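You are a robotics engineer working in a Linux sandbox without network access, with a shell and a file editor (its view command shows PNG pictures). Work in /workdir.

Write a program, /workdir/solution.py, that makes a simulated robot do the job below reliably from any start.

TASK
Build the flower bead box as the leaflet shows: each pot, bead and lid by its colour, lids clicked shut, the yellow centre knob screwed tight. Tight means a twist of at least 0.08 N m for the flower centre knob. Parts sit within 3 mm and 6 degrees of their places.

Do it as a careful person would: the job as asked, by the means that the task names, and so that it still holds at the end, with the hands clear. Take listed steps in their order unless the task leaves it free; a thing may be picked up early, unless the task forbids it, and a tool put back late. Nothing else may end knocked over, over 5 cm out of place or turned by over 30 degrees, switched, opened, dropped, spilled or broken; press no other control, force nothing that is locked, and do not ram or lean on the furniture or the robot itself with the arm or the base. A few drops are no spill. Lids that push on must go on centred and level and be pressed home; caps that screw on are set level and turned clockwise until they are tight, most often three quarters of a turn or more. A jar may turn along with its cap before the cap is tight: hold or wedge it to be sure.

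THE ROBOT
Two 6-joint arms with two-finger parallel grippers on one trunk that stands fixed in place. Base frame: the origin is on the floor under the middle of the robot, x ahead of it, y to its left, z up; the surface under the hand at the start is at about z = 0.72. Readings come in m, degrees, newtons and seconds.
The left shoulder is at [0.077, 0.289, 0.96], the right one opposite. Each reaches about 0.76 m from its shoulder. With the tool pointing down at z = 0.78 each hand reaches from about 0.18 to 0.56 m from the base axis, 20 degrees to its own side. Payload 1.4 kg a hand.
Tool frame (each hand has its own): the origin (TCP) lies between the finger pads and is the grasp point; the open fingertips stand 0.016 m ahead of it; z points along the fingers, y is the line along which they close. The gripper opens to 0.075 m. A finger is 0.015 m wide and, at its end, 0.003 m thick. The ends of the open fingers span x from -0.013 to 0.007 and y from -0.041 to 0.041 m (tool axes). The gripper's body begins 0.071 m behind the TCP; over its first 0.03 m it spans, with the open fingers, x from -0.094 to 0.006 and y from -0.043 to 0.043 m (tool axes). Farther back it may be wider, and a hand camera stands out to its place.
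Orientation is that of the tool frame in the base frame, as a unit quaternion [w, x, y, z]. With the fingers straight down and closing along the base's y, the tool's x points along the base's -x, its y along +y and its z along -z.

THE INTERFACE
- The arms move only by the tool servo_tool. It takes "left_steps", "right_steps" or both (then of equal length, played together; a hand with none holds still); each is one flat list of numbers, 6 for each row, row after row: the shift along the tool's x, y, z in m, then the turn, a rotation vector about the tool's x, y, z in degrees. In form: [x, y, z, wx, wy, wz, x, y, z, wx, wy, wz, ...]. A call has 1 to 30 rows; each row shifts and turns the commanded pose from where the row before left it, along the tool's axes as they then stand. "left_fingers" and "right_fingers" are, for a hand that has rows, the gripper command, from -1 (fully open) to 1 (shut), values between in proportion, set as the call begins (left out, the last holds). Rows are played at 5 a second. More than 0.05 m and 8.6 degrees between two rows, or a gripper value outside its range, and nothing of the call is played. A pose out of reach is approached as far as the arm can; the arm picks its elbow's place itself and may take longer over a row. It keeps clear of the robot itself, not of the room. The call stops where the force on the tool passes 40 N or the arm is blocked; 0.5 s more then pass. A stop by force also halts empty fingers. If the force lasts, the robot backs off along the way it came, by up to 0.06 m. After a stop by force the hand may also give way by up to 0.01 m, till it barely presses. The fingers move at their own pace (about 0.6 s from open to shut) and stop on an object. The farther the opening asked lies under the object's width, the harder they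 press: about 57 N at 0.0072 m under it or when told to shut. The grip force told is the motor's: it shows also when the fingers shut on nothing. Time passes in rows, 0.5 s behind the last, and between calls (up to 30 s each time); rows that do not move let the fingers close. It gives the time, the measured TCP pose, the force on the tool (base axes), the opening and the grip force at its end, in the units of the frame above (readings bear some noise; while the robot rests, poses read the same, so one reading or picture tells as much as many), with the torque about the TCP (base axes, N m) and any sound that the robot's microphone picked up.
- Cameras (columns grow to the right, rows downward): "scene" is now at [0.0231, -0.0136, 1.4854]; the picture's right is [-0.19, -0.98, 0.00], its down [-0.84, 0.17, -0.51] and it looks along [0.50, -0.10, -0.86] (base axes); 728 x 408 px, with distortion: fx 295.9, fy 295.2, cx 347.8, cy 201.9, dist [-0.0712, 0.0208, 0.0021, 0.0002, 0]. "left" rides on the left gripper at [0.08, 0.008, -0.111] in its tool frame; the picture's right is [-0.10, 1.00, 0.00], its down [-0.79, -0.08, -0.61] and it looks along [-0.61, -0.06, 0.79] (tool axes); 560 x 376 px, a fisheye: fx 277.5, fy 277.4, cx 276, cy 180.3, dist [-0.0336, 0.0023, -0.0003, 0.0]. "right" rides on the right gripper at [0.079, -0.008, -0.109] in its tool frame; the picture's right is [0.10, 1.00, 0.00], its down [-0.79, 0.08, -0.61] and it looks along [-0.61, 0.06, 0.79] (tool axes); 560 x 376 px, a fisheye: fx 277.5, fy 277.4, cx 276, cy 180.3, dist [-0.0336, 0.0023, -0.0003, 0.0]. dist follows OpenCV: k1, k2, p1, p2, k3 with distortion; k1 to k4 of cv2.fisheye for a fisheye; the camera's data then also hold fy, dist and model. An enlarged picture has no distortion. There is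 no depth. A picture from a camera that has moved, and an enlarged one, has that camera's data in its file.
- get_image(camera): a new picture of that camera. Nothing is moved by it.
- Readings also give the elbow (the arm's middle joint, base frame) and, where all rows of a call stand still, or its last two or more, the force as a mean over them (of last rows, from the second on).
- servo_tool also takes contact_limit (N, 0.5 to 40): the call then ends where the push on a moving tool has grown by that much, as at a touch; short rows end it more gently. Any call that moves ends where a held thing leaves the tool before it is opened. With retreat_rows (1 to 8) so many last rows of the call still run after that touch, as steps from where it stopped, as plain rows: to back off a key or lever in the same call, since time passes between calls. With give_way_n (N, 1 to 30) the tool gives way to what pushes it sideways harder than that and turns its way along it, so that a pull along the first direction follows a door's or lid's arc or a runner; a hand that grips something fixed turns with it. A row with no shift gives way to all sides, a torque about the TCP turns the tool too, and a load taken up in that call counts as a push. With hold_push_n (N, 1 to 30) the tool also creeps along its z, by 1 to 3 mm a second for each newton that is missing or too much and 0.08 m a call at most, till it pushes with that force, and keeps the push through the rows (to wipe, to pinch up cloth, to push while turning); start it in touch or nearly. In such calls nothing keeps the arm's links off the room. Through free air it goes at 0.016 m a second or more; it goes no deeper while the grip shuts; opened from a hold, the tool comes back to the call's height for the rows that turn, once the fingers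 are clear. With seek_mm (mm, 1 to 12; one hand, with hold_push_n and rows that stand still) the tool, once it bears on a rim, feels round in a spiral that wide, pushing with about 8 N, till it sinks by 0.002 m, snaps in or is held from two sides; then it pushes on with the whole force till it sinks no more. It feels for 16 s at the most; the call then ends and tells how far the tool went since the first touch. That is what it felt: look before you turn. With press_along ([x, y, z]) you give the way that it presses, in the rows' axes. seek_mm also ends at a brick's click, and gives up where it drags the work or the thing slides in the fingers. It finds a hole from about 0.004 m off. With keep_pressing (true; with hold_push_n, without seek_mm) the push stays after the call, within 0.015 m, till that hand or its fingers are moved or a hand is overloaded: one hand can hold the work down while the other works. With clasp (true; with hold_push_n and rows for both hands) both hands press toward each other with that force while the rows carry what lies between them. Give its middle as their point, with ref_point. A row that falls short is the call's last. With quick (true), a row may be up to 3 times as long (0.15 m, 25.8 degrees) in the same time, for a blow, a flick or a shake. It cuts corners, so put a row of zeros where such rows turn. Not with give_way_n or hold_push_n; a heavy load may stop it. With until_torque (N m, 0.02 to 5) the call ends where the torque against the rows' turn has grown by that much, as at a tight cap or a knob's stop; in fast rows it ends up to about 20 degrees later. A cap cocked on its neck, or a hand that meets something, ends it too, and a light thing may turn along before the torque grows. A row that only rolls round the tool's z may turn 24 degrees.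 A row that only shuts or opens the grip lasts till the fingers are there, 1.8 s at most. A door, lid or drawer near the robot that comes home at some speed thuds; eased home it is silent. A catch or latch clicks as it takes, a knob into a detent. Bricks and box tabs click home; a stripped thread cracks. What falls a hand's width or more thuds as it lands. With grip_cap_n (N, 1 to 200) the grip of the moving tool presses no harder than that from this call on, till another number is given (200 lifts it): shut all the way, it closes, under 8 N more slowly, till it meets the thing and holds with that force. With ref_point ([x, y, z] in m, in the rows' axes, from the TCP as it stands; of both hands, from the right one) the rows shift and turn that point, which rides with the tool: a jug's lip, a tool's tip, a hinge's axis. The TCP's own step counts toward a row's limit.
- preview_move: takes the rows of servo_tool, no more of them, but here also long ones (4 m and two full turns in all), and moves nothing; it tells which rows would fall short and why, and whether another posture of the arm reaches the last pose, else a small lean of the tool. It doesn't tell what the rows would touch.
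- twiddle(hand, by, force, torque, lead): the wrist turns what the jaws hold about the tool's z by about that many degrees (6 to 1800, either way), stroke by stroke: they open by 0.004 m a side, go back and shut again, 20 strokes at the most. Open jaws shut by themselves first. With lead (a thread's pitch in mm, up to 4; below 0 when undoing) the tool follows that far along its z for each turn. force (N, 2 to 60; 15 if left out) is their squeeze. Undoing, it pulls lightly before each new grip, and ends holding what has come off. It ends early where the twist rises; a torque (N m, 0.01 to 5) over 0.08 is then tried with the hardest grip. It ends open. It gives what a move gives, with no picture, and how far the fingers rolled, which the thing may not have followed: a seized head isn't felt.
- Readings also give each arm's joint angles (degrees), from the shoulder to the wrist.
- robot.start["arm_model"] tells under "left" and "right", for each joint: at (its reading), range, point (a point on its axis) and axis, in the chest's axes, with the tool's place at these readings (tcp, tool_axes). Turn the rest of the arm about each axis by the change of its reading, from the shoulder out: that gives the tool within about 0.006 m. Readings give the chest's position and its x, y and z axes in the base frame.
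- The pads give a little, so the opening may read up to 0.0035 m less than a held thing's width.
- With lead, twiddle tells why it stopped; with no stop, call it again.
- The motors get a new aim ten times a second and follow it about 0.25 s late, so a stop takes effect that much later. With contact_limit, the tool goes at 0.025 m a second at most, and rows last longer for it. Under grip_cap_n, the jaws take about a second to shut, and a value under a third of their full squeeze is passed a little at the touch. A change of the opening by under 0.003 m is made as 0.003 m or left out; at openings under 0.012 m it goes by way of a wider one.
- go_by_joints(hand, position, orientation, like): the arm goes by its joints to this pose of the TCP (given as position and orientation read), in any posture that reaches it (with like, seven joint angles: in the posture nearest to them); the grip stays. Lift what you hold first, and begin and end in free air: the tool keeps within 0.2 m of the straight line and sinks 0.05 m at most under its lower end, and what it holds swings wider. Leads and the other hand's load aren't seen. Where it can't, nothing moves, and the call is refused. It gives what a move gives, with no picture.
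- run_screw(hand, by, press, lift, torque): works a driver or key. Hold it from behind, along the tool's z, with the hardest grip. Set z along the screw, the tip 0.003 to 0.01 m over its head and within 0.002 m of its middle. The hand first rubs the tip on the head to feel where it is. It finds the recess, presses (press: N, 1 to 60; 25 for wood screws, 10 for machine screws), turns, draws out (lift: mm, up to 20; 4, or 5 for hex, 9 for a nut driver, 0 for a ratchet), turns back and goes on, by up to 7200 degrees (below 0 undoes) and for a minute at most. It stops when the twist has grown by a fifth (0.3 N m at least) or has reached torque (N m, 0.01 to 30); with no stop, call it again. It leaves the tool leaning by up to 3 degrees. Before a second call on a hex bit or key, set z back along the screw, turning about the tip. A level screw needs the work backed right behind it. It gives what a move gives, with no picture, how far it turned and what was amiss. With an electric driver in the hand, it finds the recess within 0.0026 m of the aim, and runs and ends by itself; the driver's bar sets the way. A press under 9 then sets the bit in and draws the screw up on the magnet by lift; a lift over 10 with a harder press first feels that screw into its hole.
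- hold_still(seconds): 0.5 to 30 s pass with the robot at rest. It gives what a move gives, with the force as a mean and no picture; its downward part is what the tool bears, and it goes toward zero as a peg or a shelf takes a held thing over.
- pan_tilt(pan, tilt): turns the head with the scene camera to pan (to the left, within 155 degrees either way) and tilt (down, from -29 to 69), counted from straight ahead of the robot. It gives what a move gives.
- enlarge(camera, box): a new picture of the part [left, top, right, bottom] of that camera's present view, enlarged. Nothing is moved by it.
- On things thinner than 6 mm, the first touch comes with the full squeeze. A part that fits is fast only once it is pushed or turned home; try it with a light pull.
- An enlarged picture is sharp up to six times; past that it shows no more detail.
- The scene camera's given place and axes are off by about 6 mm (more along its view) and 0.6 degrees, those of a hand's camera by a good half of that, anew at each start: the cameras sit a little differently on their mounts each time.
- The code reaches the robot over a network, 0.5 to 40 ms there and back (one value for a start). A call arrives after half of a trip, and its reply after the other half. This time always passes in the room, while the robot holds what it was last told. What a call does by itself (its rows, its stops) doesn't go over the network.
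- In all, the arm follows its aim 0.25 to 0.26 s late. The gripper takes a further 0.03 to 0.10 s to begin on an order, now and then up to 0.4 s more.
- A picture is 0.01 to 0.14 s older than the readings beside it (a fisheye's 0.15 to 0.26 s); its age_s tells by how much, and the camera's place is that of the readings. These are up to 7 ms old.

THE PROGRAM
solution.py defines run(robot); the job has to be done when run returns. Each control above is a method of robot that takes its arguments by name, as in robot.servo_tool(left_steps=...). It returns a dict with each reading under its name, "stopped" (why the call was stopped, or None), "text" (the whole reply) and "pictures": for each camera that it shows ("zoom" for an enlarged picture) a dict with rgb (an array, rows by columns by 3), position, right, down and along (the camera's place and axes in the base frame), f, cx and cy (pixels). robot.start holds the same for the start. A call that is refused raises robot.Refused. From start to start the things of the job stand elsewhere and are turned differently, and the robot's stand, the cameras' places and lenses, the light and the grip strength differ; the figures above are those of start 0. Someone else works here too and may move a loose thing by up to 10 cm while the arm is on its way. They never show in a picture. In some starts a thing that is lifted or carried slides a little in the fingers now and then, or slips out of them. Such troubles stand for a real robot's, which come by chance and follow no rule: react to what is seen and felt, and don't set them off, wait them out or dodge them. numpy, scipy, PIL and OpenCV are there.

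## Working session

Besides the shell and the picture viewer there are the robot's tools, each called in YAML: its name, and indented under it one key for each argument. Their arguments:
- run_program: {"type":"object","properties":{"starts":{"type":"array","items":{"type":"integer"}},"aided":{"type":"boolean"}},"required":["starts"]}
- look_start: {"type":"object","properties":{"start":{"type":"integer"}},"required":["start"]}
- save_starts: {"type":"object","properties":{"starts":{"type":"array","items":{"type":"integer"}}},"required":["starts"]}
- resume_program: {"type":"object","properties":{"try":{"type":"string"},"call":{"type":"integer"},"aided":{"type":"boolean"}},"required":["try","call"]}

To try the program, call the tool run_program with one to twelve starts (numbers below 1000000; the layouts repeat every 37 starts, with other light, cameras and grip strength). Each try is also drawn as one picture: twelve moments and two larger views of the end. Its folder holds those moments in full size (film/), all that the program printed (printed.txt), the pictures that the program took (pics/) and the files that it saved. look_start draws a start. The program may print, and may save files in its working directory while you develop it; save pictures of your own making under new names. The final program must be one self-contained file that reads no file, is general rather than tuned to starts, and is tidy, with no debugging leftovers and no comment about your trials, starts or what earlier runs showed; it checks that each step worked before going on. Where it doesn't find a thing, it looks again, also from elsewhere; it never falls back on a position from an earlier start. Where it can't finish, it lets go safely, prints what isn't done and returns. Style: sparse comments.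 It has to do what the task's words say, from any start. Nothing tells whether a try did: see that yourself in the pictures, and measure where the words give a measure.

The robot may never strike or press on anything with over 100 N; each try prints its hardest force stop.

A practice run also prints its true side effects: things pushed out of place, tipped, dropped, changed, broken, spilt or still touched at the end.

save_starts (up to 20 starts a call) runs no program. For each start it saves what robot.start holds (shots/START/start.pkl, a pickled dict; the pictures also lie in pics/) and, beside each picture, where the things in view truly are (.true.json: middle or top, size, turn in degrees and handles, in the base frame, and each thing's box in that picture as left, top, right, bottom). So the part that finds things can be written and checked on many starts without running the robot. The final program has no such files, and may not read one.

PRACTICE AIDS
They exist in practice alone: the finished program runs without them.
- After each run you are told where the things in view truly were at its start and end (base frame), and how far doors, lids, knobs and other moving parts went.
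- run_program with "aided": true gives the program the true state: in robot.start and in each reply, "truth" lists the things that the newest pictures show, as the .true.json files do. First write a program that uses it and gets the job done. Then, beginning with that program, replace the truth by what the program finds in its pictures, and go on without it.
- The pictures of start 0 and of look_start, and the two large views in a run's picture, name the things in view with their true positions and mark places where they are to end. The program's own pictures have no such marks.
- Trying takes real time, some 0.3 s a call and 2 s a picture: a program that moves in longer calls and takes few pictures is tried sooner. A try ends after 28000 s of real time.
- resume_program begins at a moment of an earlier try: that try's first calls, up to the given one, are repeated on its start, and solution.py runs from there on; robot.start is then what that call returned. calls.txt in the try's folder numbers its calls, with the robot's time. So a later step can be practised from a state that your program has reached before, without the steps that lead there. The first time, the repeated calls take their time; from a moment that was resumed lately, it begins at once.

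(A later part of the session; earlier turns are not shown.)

```bash
cd /workdir && cat src/50_scene.py src/60_plan.py
```

```text
# ---------------------------------------------------------------- the table

REST = {"pot": 0.0, "lid": 0.0, "bead": 8.2 * MM, "lying": 9.6 * MM, "knob": 0.0, "foot": 0.0}  # origin's height
RADIUS = {"pot": 35 * MM, "lid": 35 * MM, "bead": 10 * MM, "knob": 28 * MM, "foot": 92 * MM}
REPEAT = {"pot": 360, "lid": 360, "bead": 0.01, "lying": 180, "knob": 36, "foot": 360}  # looks the same after this turn
HOME = {"bead": shift(z=11.2 * MM), "lid": shift(z=18.2 * MM), "knob": shift(z=41.2 * MM)}  # on the pot or foot
PERCH = {"pot": 14 * MM, "bead": 20 * MM, "lid": 32 * MM, "knob": 45 * MM}  # about how high it lands on the foot
HIDDEN = 0.235  # nearer than this, the plate may hide a thing from the scene camera
LEVEL = (0.02, 0.02, 0.002, 0.5, 0.5, 10)


def better(*fits):
    return max(fits, key=lambda fit: fit[1])


class Part:
    def __init__(self, kind, colour):
        self.kind, self.colour, self.shape = kind, colour, SHAPES[kind]
        self.pose = None
        self.surveyed = None  # its place in the scene camera, until it is touched
        self.mark = 0  # changes whenever it may have moved
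        self.fitted = None  # its pose on the foot

    def __str__(self):
        return "%s %s" % (self.colour, self.kind)

    @property
    def stance(self):
        return "lying" if self.kind == "bead" and 50 < tilt_of(self.pose) < 130 else self.kind

    @property
    def frame(self):
        """A level frame at the part; a lying bead's x runs along its hole."""
        return level(self.pose @ turn("y", -90) if self.stance == "lying" else self.pose)

    def put(self, pose, surveyed=False):
        self.pose, self.mark = pose, next(Table.marks)
        self.surveyed = origin(pose)[:2] if surveyed else np.full(2, np.nan)


class Table:
    """Where the mat and the parts are."""
    marks = itertools.count(1)

    def __init__(self, robot):
        self.robot = robot
        self.foot, self.knob = Part("foot", "pink"), Part("knob", "yellow")
        self.parts = {(k, c): Part(k, c) for k in ("pot", "bead", "lid") for c in COLOURS}
        self.parts.update({("knob", "yellow"): self.knob, ("foot", "pink"): self.foot})
        self.lens = None

    def off_mat(self, p):
        """Distance from the mat's edge, below zero on the mat."""
        p = np.asarray(p)
        return (np.abs((p[..., :2] - self.mat_centre) @ self.mat_axes) - self.mat_half).max(-1)

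    def surface(self, p):
        return np.where(self.off_mat(p) < 0, MAT, TABLE)

    def where(self, part):
        return part.pose if part.fitted is None else self.foot.pose @ part.fitted

    def others(self, *excepted):
        return [(p, self.where(p)) for p in self.parts.values() if p not in excepted and self.where(p) is not None]

    def block(self, picture, *excepted):
        for part, T in self.others(*excepted):
            if part.fitted is None or self.foot not in excepted:
                picture.blockers += [b @ inv(T) for b in part.shape.solids or part.shape.bodies]
        return picture

    def assembly(self):
        """The foot with what is fitted on it, as one shape."""
        shape = Shape([self.foot.shape.fixed])
        shape.solids = list(self.foot.shape.solids)
        for part in self.parts.values():
            if part.fitted is not None and part.kind != "bead":
                shape.solids += [b @ inv(part.fitted) for b in part.shape.bodies]
                if part.kind != "knob":
                    shape.fixed = np.vstack([shape.fixed, moved(part.shape.fixed, part.fitted)])
        return shape

    def find_mat(self, picture):
        xs, ys = np.arange(0.2, 0.95, 0.002), np.arange(-0.8, 0.8, 0.002)
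        grid = np.stack(np.broadcast_arrays(xs[:, None], ys, MAT), -1)
        uv = picture.project(grid)
        green = picture.sample(picture.mask("mat") * np.float32(1), uv)[..., 0] * picture.inside(uv) > 0.5
        green = cv2.morphologyEx(green.astype(np.uint8), cv2.MORPH_OPEN, np.ones((3, 21), np.uint8))
        outline = max(cv2.findContours(green, cv2.RETR_EXTERNAL, cv2.CHAIN_APPROX_NONE)[0], key=cv2.contourArea)
        corners = cv2.boxPoints(cv2.minAreaRect(outline))[:, ::-1] * 0.002 + [xs[0], ys[0]]
        sides = sorted([corners[1] - corners[0], corners[2] - corners[1]], key=np.linalg.norm)
        self.mat_centre, self.mat_axes = corners.mean(0), unit(np.array(sides)).T
        self.mat_half = np.linalg.norm(sides, axis=1) / 2 + MM
        self.front, self.back = self.mat_centre[0] + np.array([-1, 1]) * self.mat_half[0]

    def zoom(self, points):
        uv = self.lens.project(points)
        box = [int(v) for v in (*np.maximum(uv.min(0), 0), *np.minimum(uv.max(0), self.lens.size - 1))]
        data = self.robot.enlarge(camera="scene", box=box)["pictures"]["zoom"]
        picture = Picture(data, self.lens.white)
        keep_picture(None, data, picture)  #D
        return picture

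    def overview(self):
        """Enlarged scene pictures that cover the work area."""
        if self.lens is None:
            self.robot.pan_tilt(pan=0, tilt=60)
            self.lens = Picture(self.robot.get_image(camera="scene")["pictures"]["scene"])
            self.find_mat(self.lens)
        rows = ((0.19, self.front + 0.08), (self.front - 0.03, self.back - 0.03))
        return [self.zoom([(x, self.mat_centre[1] + y + dy, MAT) for x in xs for dy in (-0.22, 0.22)])
                for xs in rows for y in (-0.31, 0, 0.31)]

    def patches(self, picture, colour):
        return [(p, area) for p, area, cut in picture.blobs(colour, TABLE + 15 * MM)
                if not cut and area > 0.6e-4 and 0.12 < p[0] < self.back - 0.015
                and abs(p[1] - self.mat_centre[1]) < 0.6]

    def spot_foot(self, picture):
        """Finds the ring of five colours, then the foot's edges; gives the pose and how well it fits."""
        seats = np.array([complex(*origin(T)[:2]) for T in SEATS.values()])
        dots = [np.array([complex(*p[:2]) for p, _ in self.patches(picture, c)] + [9]) for c in COLOURS]
        best = 0.09, None, None
        for i, j in itertools.combinations(range(5), 2):
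            for a, b in itertools.product(dots[i][:-1], dots[j][:-1]):
                way = np.exp(1j * np.angle((b - a) / (seats[j] - seats[i])))
                middle = (a + b - way * (seats[i] + seats[j])) / 2
                wanted = middle + way * seats
                nearest = np.array([d[np.abs(d - w).argmin()] for d, w in zip(dots, wanted)])
                misses = np.minimum(np.abs(nearest - wanted), 0.03)
                if misses.sum() < best[0]:
                    T = shift(middle.real, middle.imag, self.surface((middle.real, middle.imag)))
                    best = misses.sum(), T @ turn("z", np.angle(way, deg=True)), np.where(misses < 0.03, nearest, np.nan)
        _, T, found = best
        if T is None:
            return None, 0.0
        if picture.eye[2] > 1.2:
            return picture.locate(self.assembly(), T, 0.025, 0, range(-12, 13, 3), slack=LEVEL)
        seen = np.isfinite(found)
        points = origin(np.array(list(SEATS.values())))[seen]
        uv = picture.project(lift(np.c_[found.real, found.imag][seen], TABLE + 15 * MM))

        def pose(x):
            return shift(*x[:3] * MM) @ T @ spin(x[3:])

        def misfit(x):
            miss = (picture.project(apply(pose(x), points)) - uv) * picture.scale(origin(T)) / MM
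            return np.r_[miss.ravel(), x / [30, 30, 15, 3, 3, 10]]

        T = pose(least_squares(misfit, np.zeros(6), loss="soft_l1").x)
        return picture.locate(self.assembly(), T, 6 * MM, 0.04, (-2, 0, 2), 2.5)

    def find_foot(self, pictures):
        T, quality = better(*map(self.spot_foot, pictures))
        if quality > 0.4:
            self.foot.put(placed(level(T), [*origin(T)[:2], self.surface(origin(T))]), True)
            log("  foot at", origin(T), yaw_of(T), quality)  #D
        return quality > 0.4

    def find_loose(self, pictures):
        """The best sighting of each part that is not on the foot."""
        best = {}
        for picture, colour in itertools.product(pictures, COLOURS + ("yellow",)):
            for p, area in self.patches(picture, colour):
                if apart(p, origin(self.foot.pose)) < 0.08 or apart(p, picture.eye) > 1.3 * (picture.eye[2] - TABLE):
                    continue
                kinds = ["knob"] if colour == "yellow" else ["bead"] if area < 7e-4 else ["pot", "lid"]
                sightings = []
                for kind in kinds:
                    part, floor = self.parts[kind, colour], self.surface(p)
                    middle = picture.ground(picture.project(p), floor + (12 if kind == "pot" else 8) * MM)
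                    T = shift(*middle[:2], floor + REST[kind])
                    if kind == "bead":
                        sightings.append((min(area / 2.8e-4, 2.8e-4 / area), part, T))
                    elif area > 10e-4:
                        yaws = range(0, 36 if kind == "knob" else 360, 9)
                        T, quality = picture.locate(part.shape, T, 12 * MM, 0, yaws, slack=LEVEL)
                        sightings.append((quality, part, T))
                        show(str(part), picture, T, quality)  #D
                        if quality > 0.9:
                            break
                quality, part, T = max(sightings, key=lambda item: item[0], default=(0, None, None))
                if quality > best.get(part, (0.45,))[0] and part.fitted is None:
                    best[part] = quality, T
        return {part: T for part, (_, T) in best.items()}
# ---------------------------------------------------------------- grips and routes

LEANS = (-28, -14, 0, 12, 24, 35)
CARRY = 0.79  # what is carried stays above this height
TIP_UP = 65  # degrees by which a lying bead is turned up


class Grips:
    """Ways to hold a kind of part: tool poses in the part's frame."""

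    def __init__(self, ways, height, lowest, leans=LEANS, shallow=0.0):
        styles = ((18 * MM, 0, 0), (9 * MM, shallow, 5))  # spare opening, height and cost: the second is for tight spots
        rows = [(*way, lean, *style) for way in ways for lean in leans for style in styles]
        self.yaw, x, self.width, cost, self.lean, self.spare, higher, extra = np.array(rows).T
        poses = tool((x, 0, height), self.yaw, self.lean) @ shift(0.5 * MM)
        bottom = apply(poses, finger(0, 1))[..., 2].min(1) - higher
        self.poses = poses @ shift(z=np.maximum((bottom - lowest) / np.cos(np.radians(self.lean)), -15 * MM))
        self.gap, self.cost = np.minimum(self.width + self.spare, OPEN), cost + extra
        self.points = np.array([hand_points(g) for g in self.gap])


def round_ways(width, step, first=0):
    return [(a, 0, width, 0) for a in np.arange(first, 360, step)]


GRIPS = {
    "pot": Grips([(side + a, 0, 46 * MM, abs(a) / 30) for side in (0, 180) for a in (-27, -10.5, 0, 10.5, 27)]
                 + [(a, -6 * MM, 58 * MM, 1.5) for a in (-90, 90)], 17 * MM, 10.5 * MM),
    "lid": Grips(round_ways(14 * MM, 45, 22.5), 16 * MM, 10 * MM),
    "bead": Grips(round_ways(18.7 * MM, 15), 0, -4.5 * MM, shallow=2 * MM),
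    "lying": Grips(round_ways(18.7 * MM, 180), 0, -4.5 * MM, (-30, -15, 0, 18, 35), 3 * MM),
    "knob": Grips(round_ways(30 * MM, 36), 11 * MM, 5 * MM),
    "foot": Grips(round_ways(24 * MM, 15), 30 * MM, 22 * MM),
}
KNOB_GRIP = GRIPS["knob"].poses[GRIPS["knob"].lean == 0][0]


class Planner:
    def __init__(self, table, arms):
        self.table, self.arms = table, arms
        self.site = None  # where the foot is about to go
        self.whim, self.dice = 0, np.random.default_rng(1)  # after a failure, other ways get a chance

    def effort(self, arm, poses, points, excepted=None):
        """How awkward each tool pose is; infinite where it is out of reach or hits something."""
        q = arm.joints(poses)
        above = arm.joints(raised(poses, np.maximum(0.825 - poses[..., 2, 3], 0.045)))
        room = np.minimum(arm.room(q), arm.room(above) + 3)
        cost = np.where(room > 5, (np.maximum(24 - room, 0) / 9) ** 2 + ((180 - tilt_of(poses)) / 20) ** 2, np.inf)
        cost += np.nan_to_num(np.maximum(arm.bend + 60 - q[..., 2], 0) / 16) ** 2  # a straight elbow wanders
        ok = np.isfinite(cost)
        if not ok.any():
            return cost
        points = np.broadcast_to(points, cost.shape + points.shape[-2:])[ok]
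        hand = apply(poses[ok], points)
        both = np.concatenate([hand, apply(arm.forward(q[ok]), points)], 1)
        clear = np.maximum(both[..., 0] - PLATE[0], both[..., 2] - PLATE[1]).min(1) + 2 * MM
        clear = np.minimum(clear, self.table.back - 0.012 - hand[..., 0].max(1))
        if excepted is not None:
            floor = np.where(self.table.off_mat(hand) < 2 * MM, MAT, TABLE)
            above = hand[..., 2] - floor
            clear = np.minimum(clear, np.where(points[..., 2] > 0, 2.4 * above, above - 5 * MM).min(1))
            for part, T in self.table.others(*excepted):
                near = (apart(hand, origin(T)) < RADIUS[part.kind] + 0.015) & (hand[..., 2] < T[2, 3] + 0.065)
                distance = np.ones(near.shape)
                distance[near] = part.shape.distance(T, hand[near])
                clear = np.minimum(clear, distance.min(1))
        cost[ok] += np.where(clear > 2 * MM, (np.maximum(10 * MM - clear, 0) / (4 * MM)) ** 2, np.inf)
        return cost + self.whim * self.dice.random(cost.shape)

    def holding(self, arm, part, poses, check=True):
        """The effort for each of the part's poses and each grip."""
        grips = GRIPS[part.stance]
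        return grips.cost / 2 + self.effort(arm, np.reshape(poses, (-1, 1, 4, 4)) @ grips.poses, grips.points,
                                            [part] if check else None)

    def free_spots(self, part):
        """Level places with room round them, for each arm the handiest first."""
        table = self.table
        grid = np.stack(np.meshgrid(np.arange(0.25, 0.52, 0.015), np.arange(-0.45, 0.451, 0.015)), -1).reshape(-1, 2)
        room = np.full(len(grid), 0.06)
        for other, T in table.others(part) + [(table.foot, self.site)] * (self.site is not None and part.kind != "foot"):
            room = np.minimum(room, apart(grid, origin(T)) - RADIUS[other.kind] - RADIUS[part.kind])
        ok = (np.abs(table.off_mat(grid)) > RADIUS[part.kind] + 0.018) & (room > 0.025)
        ok &= np.abs(grid[:, 1] - table.mat_centre[1]) < 0.5
        spots = []
        for arm in self.arms:
            cost = np.where(ok, np.abs(apart(grid, arm.base) - 0.35) + 0.25 * apart(grid, origin(part.pose))
                            + 2 * (0.06 - room) + np.maximum(0.28 - grid[:, 0], 0), np.inf)
            for _ in range(3):
                if np.isfinite(cost.min()):
                    p = grid[cost.argmin()]
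                    spots.append(shift(*p, table.surface(p) + REST[part.stance]))
                    cost[apart(grid, p) < 0.06] = np.inf
        if not spots:
            raise Trouble("no room for the %s" % part)
        return np.array(spots)

    def spots_for(self, part, step):
        return (self.free_spots(part)[:, None] @ turn("z", np.arange(0, 360, step))).reshape(-1, 4, 4)

    def route(self, part, goals, fine):
        """The next leg: (arm, grip, pose to bring the part to, whether that is a goal)."""
        grips = GRIPS[part.stance]
        strict = np.where((grips.lean != 0) & fine & (part.kind == "knob"), np.inf, 0)
        take = [self.holding(arm, part, part.frame)[0] for arm in self.arms]
        entry = raised(goals, 22 * MM * (fine and part.kind == "bead"))
        give = [self.holding(arm, part, entry) + strict for arm in self.arms]
        best = np.inf, None
        for arm, a, b in zip(self.arms, take, give):
            goal, grip = np.unravel_index((a + b).argmin(), b.shape)
            best = min(best, ((a + b).min(), (arm, grip, goals[goal], True)), key=lambda item: item[0])
        if best[0] > 5 + self.whim:
            yaws = turn("z", np.arange(0, 360, 60 if part.stance in ("bead", "knob", "foot") else 15))
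            for spot in self.free_spots(part):
                stage = [self.holding(arm, part, spot @ yaws, False) for arm in self.arms]
                onward = np.min([(s + g.min(0)).min(1) for s, g in zip(stage, give)], 0)
                for arm, a, s in zip(self.arms, take, stage):
                    total = 4 + a + s + onward[:, None]
                    i, grip = np.unravel_index(total.argmin(), total.shape)
                    best = min(best, (total.min(), (arm, grip, spot @ yaws[i], False)), key=lambda item: item[0])
        if not np.isfinite(best[0]):
            raise Trouble("no way to bring the %s" % part)
        log("route", part, best[0], best[1][0].hand, "grip", grips.yaw[best[1][1]], grips.lean[best[1][1]], origin(best[1][2]), yaw_of(best[1][2]), best[1][3])  #D
        return best[1]

    def sweep(self, arm, centre):
        """The hand's yaws between which it can turn the knob, the anticlockwise one first."""
        yaws = np.degrees(np.arctan2(*(centre - arm.base)[1::-1])) + np.arange(124, -125, -4)
        poses = shift(*centre) @ turn("z", yaws) @ KNOB_GRIP
        ok = np.isfinite(self.effort(arm, poses, hand_points(52 * MM))) & (arm.room(arm.joints(poses)) > 10)
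        runs = [list(run) for good, run in itertools.groupby(range(len(yaws)), ok.item) if good]
        run = max(runs, key=len, default=[])
        if len(run) < 18:
            raise Trouble("no room to turn the knob")
        return yaws[run[0]], yaws[run[-1]]

    def views(self, arm, point, ways, distance=0.26):
        """Tool poses from which the hand camera sees a point; for each roll the nearest lean that works."""
        ahead = np.degrees(np.arctan2(*(point - arm.base)[1::-1]))
        sight = origin(arm.lens_mount) + np.array([-0.42, 0, 0.91]) * distance
        found = []
        for roll, wish in ways:
            leans = np.array(sorted(range(-25, 41, 5), key=lambda lean: abs(lean - wish)))
            poses = tool(point, ahead + roll, leans) @ shift(*-sight)
            poses = raised(poses, np.maximum(CARRY + 0.02 + 0.1 * distance - poses[:, 2, 3], 0))
            good = np.isfinite(self.effort(arm, poses, hand_points(OPEN))) & (arm.room(arm.joints(poses)) > 10)
            found += list(poses[good][:1])
        return found
```

```bash
cd /workdir && cat src/70_job.py
```

```text
# ---------------------------------------------------------------- looking and handling

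SQUEEZE = {"pot": 25, "lid": 200, "bead": 20, "knob": 20, "foot": 45}
SPREAD = {"foot": 1.0, "pot": 2.0, "lid": 3.0, "knob": 3.0}  # how roughly a sighting calibrates
YAWS = {"bead": (0,), "knob": range(0, 36, 6)}
ANY_TILT = (0.02, 0.02, 0.02, 20, 20, 20)
BEAD_POSES = [np.eye(4)] + [turn("z", a) @ turn("y", b) for b in (30, 60, 90) for a in range(0, 360 if b < 90 else 180, 12)]


class Worker:
    def __init__(self, robot):
        self.robot = robot
        self.arms = [Arm(robot, "left"), Arm(robot, "right")]
        self.table = Table(robot)
        self.plan = Planner(self.table, self.arms)
        self.foot = self.table.foot

    def park(self, arm):
        spot = tool((0.26, 0.49 * arm.side, 0.97), 43 * arm.side)
        if np.linalg.norm(origin(arm.pose) - origin(spot)) > 0.04:
            arm.travel(spot, 0.86)

    def use(self, arm):
        for other in self.arms:
            if other is not arm:
                self.park(other)

    def survey(self):
        self.use(None)
        pictures = self.table.overview()
        if not self.table.find_foot(pictures):
            raise Trouble("the foot is not in view")
        found = self.table.find_loose(pictures)
        for part, T in self.table.others(self.foot):
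            if part.fitted is None and T[0, 3] > HIDDEN and apart(origin(T), origin(self.foot.pose)) > 0.085:
                part.pose = None
        for part, T in found.items():
            part.put(T, True)

    def scan(self, x, y):
        """Looks for missing parts with a hand camera, as where the plate hides the table."""
        arm = self.arms[int(y < 0)]
        self.use(arm)
        arm.travel(tool((x, y, 0.905), 0, -25 if x < 0.35 else 10), 0.86, gap=OPEN)
        picture = arm.look()
        arm.white = picture.white = picture.grey() if x < 0.35 else arm.white
        for part, T in self.table.find_loose([picture]).items():
            if part.pose is None:
                part.put(T)

    def search(self, part):
        for x, y in itertools.product((0.29, 0.46), (0.13, -0.13, 0.36, -0.36)):
            if part.pose is None:
                self.scan(x, y)
        if part.pose is None:
            raise Trouble("the %s is not to be found" % part)

    def calibrate(self, arm, ways):
        """Views the foot from several sides. The views count only if it stood still meanwhile."""
        self.use(arm)
        before, seen = self.foot.pose, []
        for view in self.plan.views(arm, origin(before), ways):
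            arm.travel(view, 0.835, gap=OPEN)
            picture = self.table.block(arm.look(origin(before), 0.125), self.foot)
            T, quality = self.table.spot_foot(picture)
            show("calibration", picture, np.eye(4) if T is None else T, quality)  #D
            if quality > 0.7:
                seen.append(arm.sighting(T))
        self.survey()
        if apart(origin(before), origin(self.foot.pose)) > 4 * MM or abs(yaw_of(inv(before) @ self.foot.pose)) > 3:
            raise Trouble("the foot has moved")
        if len(seen) < 2:
            raise Trouble("the %s hand does not see the foot" % arm.hand)
        arm.learn(seen, self.foot.pose[2, 3], self.foot.mark, self.foot.surveyed, SPREAD["foot"])

    def find(self, picture, part, guess, reach, depth, sure=0.8):
        """Fits a part near a guess, first as it is expected to stand, then otherwise."""
        shape = self.table.assembly() if part is self.foot else part.shape
        best = picture.locate(shape, guess, reach, depth, YAWS.get(part.kind, (-4, 0, 4)), slack=ANY_TILT)
        if best[1] < sure and part.kind == "bead":
            return better(best, picture.locate(shape, guess, reach, 0.04, slack=ANY_TILT, poses=BEAD_POSES))
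        if best[1] < min(sure, 0.72):
            return better(best, picture.locate(shape, guess, max(reach, 10 * MM), 0.04, (-9, 0, 9), 9, ANY_TILT))
        return best

    def sight(self, arm, part, near=False):
        """Measures a loose part with the hand camera."""
        reach = 5 * MM if near else 18 * MM
        picture = self.table.block(arm.look(origin(part.pose), RADIUS[part.kind] + reach), part)
        T, quality = self.find(picture, part, part.pose, reach, 0.015 if near else 0.04)
        show(str(part), picture, T, quality)  #D
        if quality < 0.62 or picture.share(part.colour, apply(T, part.shape.skin)) < 0.3:
            if part is not self.foot:
                part.pose = None
            raise Trouble("the %s is not where it was" % part)
        if apart(origin(T), origin(part.pose)) > 14 * MM:
            part.put(T)
        part.pose, height = T, float(self.table.surface(origin(T)))
        if part.kind == "bead":
            part.pose = picture.slide(T, UP * (height + REST[part.stance]), UP, 0.7)
            log("  slid", origin(part.pose) * 1e3)  #D
        elif not near and abs(T[2, 3] - height) < 6 * MM and tilt_of(T) < 5:
            part.pose = arm.learn([arm.sighting(T)], height, part.mark, part.surveyed, SPREAD[part.kind])

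    def check_grip(self, arm, picture=None):
        """Measures how the part sits in the fingers."""
        part, guess = arm.load, arm.pose @ arm.held
        if arm.gap < arm.width / 2:
            raise Trouble("the %s has left the fingers" % part)
        picture = picture or arm.look(origin(guess), RADIUS[part.kind] + 6 * MM)
        T, quality = self.find(picture, part, guess, 4 * MM, 0.012, 0.5 if part.kind == "bead" else 0.8)
        show("held %s" % part, picture, T, quality)  #D
        if quality < 0.5:
            raise Trouble("the %s is not seen in the fingers" % part)
        if part.kind == "bead":
            T = picture.slide(T, origin(guess), np.cross(arm.pose[:3, 1], UP))
        log("  in hand moved", origin(inv(arm.pose) @ T) * 1e3 - origin(arm.held) * 1e3, rotvec(inv(guess) @ T).round(1), "gap", arm.gap * 1e3)  #D
        arm.held = inv(arm.pose) @ T
        if arm.stance != "lying" and abs((arm.grip @ arm.held)[2, 2]) < np.cos(np.radians(22)):
            raise Trouble("the %s has turned in the fingers" % part)

    def gauge(self, arm, near=None):
        """Measures the foot, and the part held over it, in one picture."""
        near = origin(arm.pose) if near is None else near
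        picture = arm.look(0.6 * near + 0.4 * origin(self.foot.pose), 72 * MM)
        if arm.load:
            self.check_grip(arm, picture)
            picture.blockers += [b @ inv(arm.pose @ arm.held) for b in arm.load.shape.bodies]
        shape = self.table.assembly()
        T, quality = picture.locate(shape, self.foot.pose, 8 * MM, 0.015, (-2, 0, 2))
        if quality < 0.65:
            yaws = range(-15, 16, 3) if self.table.knob.fitted is None else range(-60, 12, 3)
            T, quality = better((T, quality), picture.locate(shape, self.foot.pose, 20 * MM, 0.03, yaws))
        show("foot", picture, T, quality)  #D
        if quality < 0.55:
            raise Trouble("the foot is not where it was")
        self.foot.pose = T
        return picture

    def floor(self, arm):
        """The least height of the tool on its way."""
        if not arm.load:
            return CARRY + 0.025
        hang = arm.pose[2, 3] - apply(arm.pose @ arm.held, arm.load.shape.corners)[:, 2].min()
        return CARRY + hang + 0.025 * (arm.load is self.foot)

    def pick(self, arm, part, grip):
        """Takes the part up; gives False if it lies otherwise than the grip was planned for."""
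        stance, planned = part.stance, part.frame
        grips, step = GRIPS[stance], REPEAT[stance]
        spare = grips.spare[grip]

        def frame():
            yaw = (yaw_of(part.frame) - yaw_of(planned) + step / 2) % step - step / 2
            return placed(planned @ turn("z", yaw), origin(part.pose))

        self.use(arm)
        arm.travel(raised(planned @ grips.poses[grip], 0.05), self.floor(arm), gap=max(grips.gap[grip], 40 * MM))
        self.sight(arm, part)
        if part.stance != stance or apart(origin(frame()), origin(planned)) > 0.015 \
                or abs(yaw_of(inv(planned) @ frame())) > 20:
            return False
        goal = frame() @ grips.poses[grip]
        arm.move(raised(goal, 0.028), gap=grips.gap[grip])
        arm.settle(raised(goal, 0.028), within=spare / 6, tilt=2, depth=3 * MM, tries=4)
        arm.move(raised(goal, 6 * MM), 0.01)
        arm.settle(raised(goal, 4 * MM), within=spare / 7, tilt=2, depth=2.5 * MM, tries=3)
        self.sight(arm, part, True)
        if part.stance != stance:
            return False
        arm.settle(frame() @ grips.poses[grip], within=1.2 * MM, tilt=1.5, tries=6)
        arm.held, arm.grip, arm.stance, arm.spare = inv(arm.pose) @ part.pose, grips.poses[grip], stance, spare
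        arm.held[1, 3] = inv(arm.grip)[1, 3]
        arm.shut(SQUEEZE[part.kind])
        part.put(part.pose)
        if abs(arm.gap - grips.width[grip]) > 5 * MM:
            raise Trouble("the fingers did not close on the %s" % part)
        arm.load, arm.width = part, arm.gap
        arm.move(raised(arm.pose, 0.045 if part is self.foot else 0.022), 0.008)
        self.check_grip(arm)
        return True

    def release(self, arm, by=12 * MM):
        arm.load.put(arm.pose @ arm.held)
        arm.load = None
        arm.set_gap(arm.gap + min(by, arm.spare))
        arm.move(raised(arm.pose, 0.04), 0.01)

    def carrying(self, arm, target):
        """The tool pose that puts the held part at a pose; a round part may be turned."""
        if arm.stance == "lying":
            return target @ arm.grip @ shift(*origin(inv(arm.grip)) - origin(arm.held))
        if arm.stance in ("bead", "knob"):
            held = arm.held @ turn("x", 180 * ((arm.grip @ arm.held)[2, 2] < 0))
            return target @ turn("z", yaw_of(arm.grip) - yaw_of(inv(held))) @ inv(held)
        return target @ inv(arm.held)

    def set_down(self, arm, target, sure=True):
        """Lowers the held part until it stands and lets go. Unless sure of the grip, it goes by feel."""
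        arm.travel(raised(self.carrying(arm, target), 0.03), self.floor(arm), 0.025)
        if sure:
            self.check_grip(arm)
        goal, point = self.carrying(arm, target), origin(arm.held)
        for height in [7] if sure else [20, 13, 7]:
            arm.move(raised(goal, height * MM), 0.008)
        arm.settle(raised(goal, 4 * MM), point, 3 * MM, 1.0, 1.2 * MM, 5 if sure else 2)
        for height in (1 * MM, -2 * MM, -4 * MM):
            if not arm.settle(raised(goal, height), point, 5 * MM, 3.0, 1.0 * MM, 2):
                break
        above = (apply(arm.pose, point) - apply(goal, point))[2]
        log("  down", above * 1e3)  #D
        if sure and above > 7 * MM:
            raise Trouble("something lies where the %s was to go" % arm.load)
        arm.play([arm.q])
        self.release(arm)

    def put_away(self, arm):
        """Sets what the hand holds on a free spot."""
        part = arm.load
        if abs((arm.grip @ arm.held)[2, 2]) < np.cos(np.radians(15)):
            arm.held = placed(inv(arm.grip), origin(arm.held))
        targets = self.plan.spots_for(part, 30)
        cost = self.plan.effort(arm, self.carrying(arm, targets), hand_points(arm.gap + arm.spare), [part])
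        if not np.isfinite(cost.min()):
            raise Trouble("no room for the %s" % part)
        self.set_down(arm, targets[cost.argmin()], False)

    def bring(self, part, goals, fine):
        """Takes a part, by way of a free spot if need be; gives the arm that holds it and its goal."""
        for _ in range(8):
            self.search(part)
            lying = part.stance == "lying" and fine
            if lying:  # tipped most of the way, a bead falls on its flat end
                wanted = raised(self.plan.spots_for(part, 30), 0.5 * MM)
                wanted = np.vstack([wanted @ turn("y", a) for a in (-TIP_UP, TIP_UP)])
            else:
                wanted = goals()
            arm, grip, target, final = self.plan.route(part, wanted, fine and not lying)
            if self.pick(arm, part, grip):
                if final and not lying:
                    return arm, target
                self.set_down(arm, target)
        raise Trouble("the %s does not come within reach" % part)

    def look_below(self, arm, part, guess):
        """Looks for a part that has left the fingers where it would have landed."""
        part.put(guess)
        over_foot = apart(origin(guess), origin(self.foot.pose)) < RADIUS["foot"]
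        drop = guess[2, 3] - self.table.surface(origin(guess)) - REST[part.stance] - over_foot * PERCH[part.kind]
        guess = raised(guess, -max(drop, 0))
        picture = arm.look(origin(guess), RADIUS[part.kind] + 0.03)
        T, quality = self.find(picture, part, guess, 25 * MM, 0.08)
        show("lost %s" % part, picture, T, quality)  #D
        part.pose = T if quality > 0.6 else None

    def recover(self):
        """Frees both hands and looks at the table anew."""
        reply = self.robot.hold_still(seconds=1.5)
        for arm in self.arms:
            arm.read(reply)
        for arm in self.arms:
            lost = arm.load if arm.load and arm.gap < arm.width / 2 else None
            if lost:
                arm.load, guess = None, arm.pose @ arm.held
            if not arm.load and arm.pose[2, 3] < CARRY + 0.02:
                arm.set_gap(arm.gap + 5 * MM)
            arm.regain()
            if arm.pose[2, 3] < CARRY + 0.02:
                arm.move(raised(arm.pose, 0.035), 0.01)
            if lost and lost is not self.foot:
                arm.set_gap(OPEN)
                self.look_below(arm, lost, guess)
            if arm.load:
                self.put_away(arm)
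        self.survey()
```

```bash
cd /workdir && cat src/80_steps.py; cat dbg.py; cat lg.sh
```

```text
# ---------------------------------------------------------------- the leaflet's steps

# Heights above a part's place, in mm: where it first meets the foot, how far it is lowered, and how far it must get.
ENTRY = {"pot": (6.5, 0.5, 4.5), "bead": (19.0, 12.0, 15.5), "lid": (5.8, 2.5, 4.6), "knob": (9.0, 6.0, 8.4)}
PLAY = {"pot": 0.9 * MM, "bead": 1.0 * MM, "lid": 0.75 * MM, "knob": 0.75 * MM}  # how far out of line it may enter
TWIST = 0.18  # N m beyond the wrist's own friction; 0.08 is tight


def seated(part, off, slack=1):
    """Whether a pose, relative to the part's place, counts as in place."""
    aside, height, tilt, yaw = np.array([apart(origin(off), (0, 0)) / MM, abs(off[2, 3]) / MM,
                                         90 - abs(90 - tilt_of(off)), abs(yaw_of(off))]) / slack
    if part.kind == "bead":
        return aside < 3 and height < 3 and tilt < 15
    return aside < 2.6 and height < (3 if part.kind == "lid" else 2) and tilt < 2.5 and (yaw < 5 or part.kind == "knob")


class Job(Worker):
    def __init__(self, robot):
        super().__init__(robot)
        self.site = None  # where the foot was stood
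        self.clicked = set()
        self.tight = False

    def prepare(self):
        self.survey()
        for arm in self.arms:
            if not arm.sightings:
                self.scan(0.29, 0.13 * arm.side)
                if not arm.find_fingertips():
                    raise Trouble("the fingertips are not seen")
                self.calibrate(arm, ((0, 10), (45, 15), (90, 0), (0, 30), (-45, 5), (-85, 10)))

    def place_foot(self):
        """Stands the foot where both hands reach all its seats, clear of the mat's edge."""
        table = self.table
        x = min(0.335, table.front - 0.098) if table.front > 0.385 else table.front + 0.068

        def in_the_way(y):
            return [p for p, T in table.others(self.foot) if apart(origin(T), (x, y)) < 0.112 + RADIUS[p.kind]]

        y = min(np.arange(-0.03, 0.031, 0.01), key=lambda y: len(in_the_way(y)) + 20 * abs(y))
        self.plan.site = site = shift(x, y, table.surface((x, y)))
        for part in in_the_way(y):
            self.set_down(*self.bring(part, functools.partial(self.plan.spots_for, part, 30), False))
        if apart(origin(self.foot.pose), (x, y)) > 0.015:
            yaws = 72 * np.floor(yaw_of(self.foot.pose) / 72) + np.array([0, 72])
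            self.set_down(*self.bring(self.foot, lambda: site @ turn("z", yaws), False))
            self.survey()
        if apart(origin(self.foot.pose), (x, y)) > 0.025:
            raise Trouble("the foot does not stand in its place")
        for arm in self.arms[::-1]:
            self.calibrate(arm, ((80, 0), (0, -10), (-80, 0)))
        self.site, self.plan.site = site, None

    def home(self, part):
        """A part's place in the foot's frame."""
        if part.kind == "knob":
            return HOME["knob"]
        pot = self.table.parts["pot", part.colour]
        return SEATS[part.colour] if part is pot else pot.fitted @ HOME[part.kind]

    def measure(self, picture, part, home):
        """The part's pose in the picture relative to its place, and how well it fits there."""
        place = self.foot.pose @ home
        T, quality = picture.locate(part.shape, place, 3 * MM, 0.012, YAWS.get(part.kind, (-2, 2)))
        show("fitted %s" % part, picture, T, quality)  #D
        if part.kind == "bead":
            T = picture.slide(T, origin(place), UP)
        return inv(place) @ T, quality

    def check_pot(self, picture, pot):
        seat = SEATS[pot.colour]
        off, quality = self.measure(picture, pot, seat)
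        if quality > 0.85 and seated(pot, off):
            pot.fitted = seat @ level(off) @ shift(z=-off[2, 3])
        elif quality > 0.85 and not seated(pot, off, 2):
            pot.fitted, pot.pose = None, self.foot.pose @ seat @ off
            raise Trouble("the %s has left its seat" % pot)

    def line_up(self, arm, spun, height):
        """Brings the held part to hang just over its place; gives the tool's pose with the part in place."""
        part = arm.load

        def goal(above):
            return self.carrying(arm, raised(self.foot.pose @ self.home(part), above) @ turn("z", spun))

        def look():
            picture = self.gauge(arm)
            if part.kind in ("bead", "lid"):
                self.check_pot(picture, self.table.parts["pot", part.colour])
            return origin(arm.held) - inv(arm.pose)[:3, 2] * REST[part.kind]

        arm.travel(goal(height + 0.02), self.floor(arm), 0.025)
        point = look()
        arm.move(goal(height + 5 * MM), 0.008)
        for tries in range(6):
            arm.settle(goal(height), point, PLAY[part.kind] * 0.65, 1.2, 1.0 * MM, 8)
            point = look()
            miss = apply(goal(height), point) - apply(arm.pose, point)
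            log("  miss", miss * 1e3, rotvec(goal(0) @ inv(arm.pose)).round(1))  #D
            worst = max(np.hypot(*miss[:2]) / PLAY[part.kind], abs(miss[2]) / (2 * MM),
                        tilt_of(goal(0) @ inv(arm.pose)) / (4 if part.kind == "bead" else 2))
            if worst < 1 + 0.1 * tries:
                return goal(0), point
        raise Trouble("the %s does not line up" % part)

    def insert(self, arm, spun):
        """Lowers the held part into its place in short steps, keeping in line."""
        part = arm.load
        entry, end, needed = np.array(ENTRY[part.kind]) * MM
        for doubt in (1.6 * MM, -3.2 * MM, 1.6 * MM):
            goal, point = self.line_up(arm, spun, entry + (3.5 if part.kind == "bead" else 2.5) * MM)
            friction = arm.stick.copy()
            for height in np.linspace(entry, end, int((entry - end) / (2.5 * MM)) + 2):
                arm.settle(raised(goal, height), point, 0.7 * MM, 2.0, 1.0 * MM, 3)
                if (apply(arm.pose, point) - apply(goal, point))[2] > height + 3 * MM:
                    break
            if (apply(arm.pose, point) - apply(goal, point))[2] > needed - MM:
                arm.push(3)
            arm.stick = friction
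            self.gauge(arm)
            off = origin(inv(self.foot.pose @ self.home(part)) @ arm.pose @ arm.held)
            log("  sunk", off * 1e3, "by arm", (apply(arm.pose, point) - apply(goal, point)) * 1e3)  #D
            if off[2] < needed and np.hypot(*off[:2]) < 3 * MM:
                return
            arm.move(raised(arm.pose, 0.02), 0.008)
            if part.kind == "bead":  # its distance from the camera is the least sure
                arm.held = shift(*doubt * np.array([1, 0, -1.4])) @ arm.held
        raise Trouble("the %s does not go in" % part)

    def click(self, arm):
        """Sets the held lid on and pushes, harder and harder, until it is heard to snap in."""
        lid, before = arm.load, arm.snaps
        for _ in range(3):
            self.insert(arm, 0)
            try:
                for force in range(10, 35, 3):
                    if arm.snaps == before and lid not in self.clicked:
                        arm.push(force)
                        log("  press", force, arm.reply[arm.hand + "_wrist_force"], origin(inv(self.foot.pose @ self.home(lid)) @ arm.pose @ arm.held) * 1e3)  #D
                arm.play([arm.q] * 2)
            except Trouble:
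                if arm.snaps == before:
                    raise
                arm.set_gap(arm.gap + 12 * MM)
                arm.regain()
            if arm.snaps > before or lid in self.clicked:
                return self.clicked.add(lid)
            arm.move(raised(arm.pose, 0.02), 0.008)
        raise Trouble("the %s does not click" % lid)

    def inspect(self, arm, part, from_here=True):
        """Checks from up to three sides that the part sits in its place."""
        home = self.home(part)
        place = origin(self.foot.pose @ home)
        views = self.plan.views(arm, place + [0, 0, 0.02], ((0, -20), (70, -10), (-70, -10)), 0.15)[:2]
        for view in [None] * (from_here or not views) + views:
            if view is not None:
                self.use(arm)
                arm.travel(view, CARRY + 0.025, gap=OPEN)
            picture = self.gauge(arm, place)
            off, quality = self.measure(picture, part, home)
            log("FITTED", part, quality, (origin(off) * 1e3).round(2), rotvec(off).round(1))  #D
            if quality > 0.55 and seated(part, off):
                part.fitted = home @ level(off) @ shift(z=-off[2, 3])
                return True
        T, quality = self.find(picture, part, self.foot.pose @ home, 18 * MM, 0.04)
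        part.pose = T if quality > 0.55 else None
        return False

    def fit(self, part):
        def goals():
            return self.foot.pose @ self.home(part) @ turn("z", np.arange(0, 360, 15 if part.kind == "bead" else 360))

        near = part.pose is not None and apart(origin(part.pose), origin(goals()[0])) < 8 * MM
        if near and (part.kind != "lid" or part in self.clicked):
            if self.inspect(self.arms[int(part.pose[1, 3] < 0)], part, False):
                return
        arm, target = self.bring(part, goals, True)
        if part.kind == "lid":
            self.click(arm)
        else:
            self.insert(arm, yaw_of(inv(goals()[0]) @ target) if part.kind == "bead" else 0)
        self.release(arm, 4.5 * MM if part.kind == "bead" else 12 * MM)
        if not self.inspect(arm, part):
            raise Trouble("the %s does not sit in its place" % part)

    def start_knob(self):
        """Sets the knob on the stud and gives it a first turn."""
        knob = self.table.knob
        arm, _ = self.bring(knob, lambda: self.foot.pose @ HOME["knob"] @ turn("z", np.arange(0, 360, 12)), True)
        first, last = self.plan.sweep(arm, origin(self.foot.pose @ HOME["knob"]))
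        self.insert(arm, first - 10 - yaw_of(self.foot.pose) - yaw_of(arm.grip) + yaw_of(KNOB_GRIP))
        knob.fitted, arm.load = inv(self.foot.pose) @ arm.pose @ arm.held, None
        arm.follow(self.arc(arm, first - 10, last), 0.035, push=3)

    def arc(self, arm, start, end, above=0.0):
        centre = origin(self.foot.pose @ shift(z=self.table.knob.fitted[2, 3] + above))
        return arm.joints(shift(*centre) @ turn("z", np.linspace(start, end, int(abs(start - end) / 3) + 2)) @ KNOB_GRIP)

    def regrip(self, arm, first):
        """Opens, turns the hand back, measures the knob and takes it again; gives the hand's yaw."""
        knob = self.table.knob
        if apart(origin(arm.pose), origin(self.foot.pose)) < 0.01 and arm.pose[2, 3] < self.foot.pose[2, 3] + 0.075:
            arm.play([arm.q], 52 * MM)
            now = first - (first - yaw_of(arm.pose @ inv(KNOB_GRIP)) + 30) % 360 + 30
            arm.follow(np.vstack([arm.q, self.arc(arm, now, first - 15, 4 * MM)]), 0.038)
        else:
            self.use(arm)
            arm.travel(arm.true(self.arc(arm, first - 15, first - 15, 0.03)[0]), CARRY + 0.04, gap=52 * MM)
        picture = self.gauge(arm)
        on_axis = shift(z=knob.fitted[2, 3])
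        off, quality = self.measure(picture, knob, on_axis)
        log("KNOB", quality, origin(on_axis @ off) * 1e3, tilt_of(off), yaw_of(self.foot.pose))  #D
        if quality < 0.55 or apart(origin(off), (0, 0)) > 3 * MM or tilt_of(off) > 4:
            knob.fitted, knob.pose = None, self.foot.pose @ on_axis @ off
            raise Trouble("the knob does not sit on the stud")
        knob.fitted = on_axis @ shift(z=off[2, 3]) @ turn("z", yaw_of(off))
        yaw = first - (first - yaw_of(self.foot.pose @ knob.fitted)) % 36
        goal = arm.true(self.arc(arm, yaw, yaw)[0])
        arm.move(raised(goal, 1.5 * MM), 0.03)
        arm.settle(raised(goal, MM), within=1.6 * MM, tilt=2, tries=5)
        arm.shut(SQUEEZE["knob"])
        if abs(arm.gap - 30.5 * MM) > 4 * MM:
            raise Trouble("the fingers did not close on the knob")
        return yaw

    def stroke(self, arm, start, end, step, push, idle):
        """Turns the knob in steps until the twist rises over the idle one; tells whether it did."""
        stops = np.linspace(start, end, int((start - end) / step) + 2)
        for start, end in zip(stops, stops[1:]):
            arm.follow(self.arc(arm, start, end), 0.038, push=push)
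            twist = arm.reply[arm.hand + "_moment"][2]
            log("  turn", arm.q[5].round(), (arm.aim - arm.q)[5].round(2), twist, arm.reply[arm.hand + "_wrist_force"])  #D
            if twist - np.median(idle) > TWIST:
                arm.play([arm.aim] * 5)
                log("  again", (arm.aim - arm.q)[5].round(2), arm.reply[arm.hand + "_moment"][2], np.median(idle))  #D
                if arm.reply[arm.hand + "_moment"][2] - np.median(idle) > 0.85 * TWIST:
                    return True
            elif twist - np.median(idle) < TWIST / 2.5:
                idle.append(twist)
        return False

    def screw_knob(self):
        """Turns the knob down stroke by stroke, pressing harder if the foot turns along."""
        knob = self.table.knob
        if knob.fitted is None:
            self.start_knob()
        centre = origin(self.foot.pose @ HOME["knob"])
        arm = min(self.arms, key=lambda arm: apart(origin(arm.pose), centre) + 0.01 * (arm.side + 1))
        first, last = self.plan.sweep(arm, centre)
        idle, heights, push = [0.07], [], 3
        for _ in range(30):
            heading = yaw_of(self.foot.pose)
            yaw = self.regrip(arm, first)
            heights.append(knob.fitted[2, 3] - HOME["knob"][2, 3])
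            low = heights[-1] < 1.3 * MM
            push = min(max(push + 3 * (abs(wrap(heading - yaw_of(self.foot.pose))) > 4), 5 * low), 14)
            if not low and len(heights) > 4 and heights[-5] - heights[-1] < 0.6 * MM:
                knob.fitted, knob.pose = None, self.foot.pose @ knob.fitted
                raise Trouble("the thread does not take")
            if self.stroke(arm, yaw, last, 10 if low else 100, push, idle) and low:
                arm.play([arm.q] * 2, 52 * MM)
                arm.move(raised(arm.pose, 0.03), 0.01)
                self.tight = self.inspect(arm, knob)
                if self.tight:
                    return
                raise Trouble("the knob does not sit in its place")
        raise Trouble("the knob does not get tight")

    def undone(self):
        """What is left of the job, in the leaflet's order."""
        parts = [self.table.parts[kind, colour] for kind in ("pot", "bead", "lid") for colour in COLOURS]
        bare = all(part.fitted is None for part in parts)
        astray = self.site is None or bare and apart(origin(self.foot.pose), origin(self.site)) > 0.03
        return ([("finding the parts", self.prepare)] * (not all(arm.sightings for arm in self.arms))
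                + [("the foot", self.place_foot)] * bool(astray)
                + [("the %s" % part, functools.partial(self.fit, part)) for part in parts if part.fitted is None]
                + [("the knob", self.screw_knob)] * (not self.tight))

    def build(self):
        failures, upset = collections.Counter(), False
        while self.undone():
            name, step = self.undone()[0]
            log("STEP", name, "real", round(time.time() - T0), "cpu", round(time.process_time()))  #D
            try:
                self.plan.whim = 1.5 * max(failures[name] - 1, 0)
                self.recover() if upset else step()
                upset or checkpoint(self, name.replace(" ", ""))  #D
                upset = False
            except Trouble as trouble:
                print("Trouble with %s: %s" % (name, trouble))
                log("TROUBLE", trouble)  #D
                failures[name] += 1
                upset = True
                if failures[name] > 7:
                    raise

    def let_go(self):
        """Leaves nothing in the hands and draws them back."""
        for arm in self.arms:
            for action in (arm.regain, lambda: arm.load and self.put_away(arm),
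                           lambda: arm.set_gap(arm.gap + 12 * MM), lambda: self.park(arm)):
                try:
                    action()
                except (Trouble, self.robot.Refused):
                    pass


def run(robot):
    job = Job(robot)
    try:
        job.build()
        print("The box is built.")
    except (Trouble, robot.Refused) as trouble:
        print("Stopped: %s. Not done: %s." % (trouble, ", ".join(name for name, _ in job.undone())))
    finally:
        job.let_go()
import pickle, time
np.set_printoptions(precision=4, suppress=True, linewidth=200)
KEEP = []; TAU = []
CLOCK = [0.0]
def log(*a):
    print('%.0f' % CLOCK[0], *[round(float(x), 3) if isinstance(x, (float, np.floating)) else x for x in a], file=open('log.txt', 'a'))
def keep_picture(arm, data, picture):
    KEEP.append(1); picture.n = len(KEEP)
    d = {k: v for k, v in data.items() if k != 'rgb'}; d['png'] = cv2.imencode('.png', data['rgb'])[1]
    d.update(pose=picture.pose, white=picture.white, blockers=picture.blockers)
    if arm: d.update(tool=arm.pose, gap=arm.gap, q=arm.q, hand=arm.hand, truth=arm.reply.get('truth'))
    pickle.dump(d, open('p%03d.pkl' % picture.n, 'wb'))
def note_reply(arm):
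    CLOCK[0] = arm.reply['time_s']
    if arm.aim is not None and not arm.reply['stopped']:
        near = arm.forward(arm.q + np.vstack([np.zeros(6), np.eye(6) * 0.01]))
        J = np.c_[origin(near[1:]) - origin(near[0]), np.radians(rotvec(near[1:] @ inv(near[0])))] / np.radians(0.01)
        w = np.r_[arm.reply[arm.hand + '_wrist_force'], arm.reply[arm.hand + '_moment']]
        TAU.append((arm.hand, CLOCK[0], arm.aim - arm.q, J @ w, w, arm.q)); pickle.dump(TAU[-1], open('tau.pkl', 'ab'))
    extra = [l for l in arm.reply['text'].split('\n') if not l.startswith(("left_", "right_", "left joints", "right joints", "time_s", "chest", "head", "truth", "stops so"))]
    if extra: log('   REPLY', ' | '.join(extra)[:300])
def show(tag, picture, T, quality):
    log('  see', tag, 'p%d' % picture.n, 'q', quality, (origin(T) * 1e3).round(1), 'yaw', round(float(yaw_of(T)), 1), 'tilt', round(float(tilt_of(T)), 1))
    pickle.dump((tag, picture.n, T, quality), open('fits.pkl', 'ab'))
import traceback, os
class Counted:
    def __init__(s, robot): s.r = robot; s.n = 0; s.start = robot.start; s.Refused = robot.Refused
    def __getattr__(s, name):
        f = getattr(s.r, name)
        def g(**k):
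            s.n += 1
            return f(**k)
        return g
def checkpoint(job, tag):
    skip = ('load', 'robot', 'parts', 'foot', 'knob', 'shape', 'lens', 'arms', 'table', 'plan', 'clicked')
    own = lambda o: {k: v for k, v in vars(o).items() if k not in skip}
    pickle.dump(dict(job=own(job), clicked=[p.colour for p in job.clicked], site=job.plan.site, loads=[a.load and (a.load.kind, a.load.colour) for a in job.arms], arms=[own(a) for a in job.arms], table=own(job.table), parts={k: own(p) for k, p in job.table.parts.items()},
                     lens=vars(job.table.lens), start=job.robot.start, n=job.robot.n, mark=next(Table.marks)), open('ck_%s.pkl' % tag, 'wb'))
    log('CHECKPOINT', tag, 'call', job.robot.n)
def restore(robot, path):
    d = pickle.load(open(path, 'rb')); robot.start = d['start']; robot.n = d['n']; job = Job(robot); vars(job).update(d['job']); vars(job.table).update(d['table'])
    job.table.lens = Picture.__new__(Picture); vars(job.table.lens).update(d['lens']); Table.marks = itertools.count(d['mark'])
    for a, v in zip(job.arms, d['arms']): vars(a).update(v)
    for k, v in d['parts'].items(): vars(job.table.parts[k]).update(v)
    for a, k in zip(job.arms, d.get('loads', [None] * 2)): a.load = k and job.table.parts[k]
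    job.plan.site = d.get('site'); job.clicked = {job.table.parts['lid', c] for c in d.get('clicked', [])}
    return job
#!/bin/bash
# lg.sh RUN FROM TO [extra filter]
awk -v a=${2:-0} -v b=${3:-99999} '$1>=a && $1<=b' runs/$1*/log.txt | grep -v -E "${4:-settle|nudge|learn|in hand|see }|drift|joints allow[^|]*$|stops so far: [0-9]+, the hardest at [0-9]+ N$|CHECKPOINT" | cut -c1-170
```

```bash
cd /workdir && ls runs | tail -30; ls runs/023* -d; for d in runs/023*; do echo == $d; grep TROUBLE $d/log.txt | cut -c1-120; done
```

```text
013_start1
014_start1
015_start1
016_start1
017_start1
018_start1
019_start1
020_start1
021_start0
021_start15
021_start16
021_start2
021_start3
021_start6
021_start7
021_start9
022_start6
023_start0
023_start10
023_start11
023_start12
023_start16
023_start2
023_start3
023_start4
023_start5
023_start6
023_start7
023_start8
024_start16
runs/023_start0
runs/023_start10
runs/023_start11
runs/023_start12
runs/023_start16
runs/023_start2
runs/023_start3
runs/023_start4
runs/023_start5
runs/023_start6
runs/023_start7
runs/023_start8
== runs/023_start0
1182 TROUBLE the orange lid does not click
== runs/023_start10
927 TROUBLE the teal pot has left its seat
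== runs/023_start11
1115 TROUBLE the teal lid is not where it was
1309 TROUBLE the yellow knob does not line up
1421 TROUBLE the yellow knob does not line up
1530 TROUBLE the yellow knob does not line up
== runs/023_start12
807 TROUBLE the red pot has left its seat
1041 TROUBLE the blue pot has left its seat
== runs/023_start16
137 TROUBLE stopped in row 11 (left hand): the held thing left the tool; the commanded pose is now the measured one
410 TROUBLE the purple pot does not line up
596 TROUBLE the purple pot does not line up
727 TROUBLE the purple pot does not line up
852 TROUBLE the purple pot does not line up
967 TROUBLE the purple pot does not line up
1162 TROUBLE the purple pot does not line up
1362 TROUBLE the purple pot does not line up
1480 TROUBLE the purple pot does not line up
== runs/023_start2
175 TROUBLE the red pot is not where it was
807 TROUBLE the blue bead does not line up
937 TROUBLE the blue bead does not line up
1109 TROUBLE the blue bead does not line up
1266 TROUBLE the blue bead does not line up
1271 TROUBLE no room for the blue bead
1271 TROUBLE no room for the blue bead
1271 TROUBLE no room for the blue bead
1271 TROUBLE no room for the blue bead
== runs/023_start3
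77 TROUBLE the red bead is not where it was
816 TROUBLE the blue pot has left its seat
== runs/023_start4
== runs/023_start5
785 TROUBLE the red lid does not line up
884 TROUBLE the red lid does not line up
994 TROUBLE the red pot has left its seat
1250 TROUBLE the blue pot has left its seat
== runs/023_start6
571 TROUBLE the fingers did not close on the teal bead
970 TROUBLE the blue lid does not go in
1131 TROUBLE the teal lid does not line up
== runs/023_start7
933 TROUBLE the blue pot has left its seat
1033 TROUBLE the blue pot has left its seat
== runs/023_start8
264 TROUBLE the purple pot is not where it was
1095 TROUBLE the teal pot has left its seat
1229 TROUBLE the foot is not where it was
1325 TROUBLE the orange pot has left its seat
1450 TROUBLE the orange pot has left its seat
1527 TROUBLE the orange pot has left its seat
```

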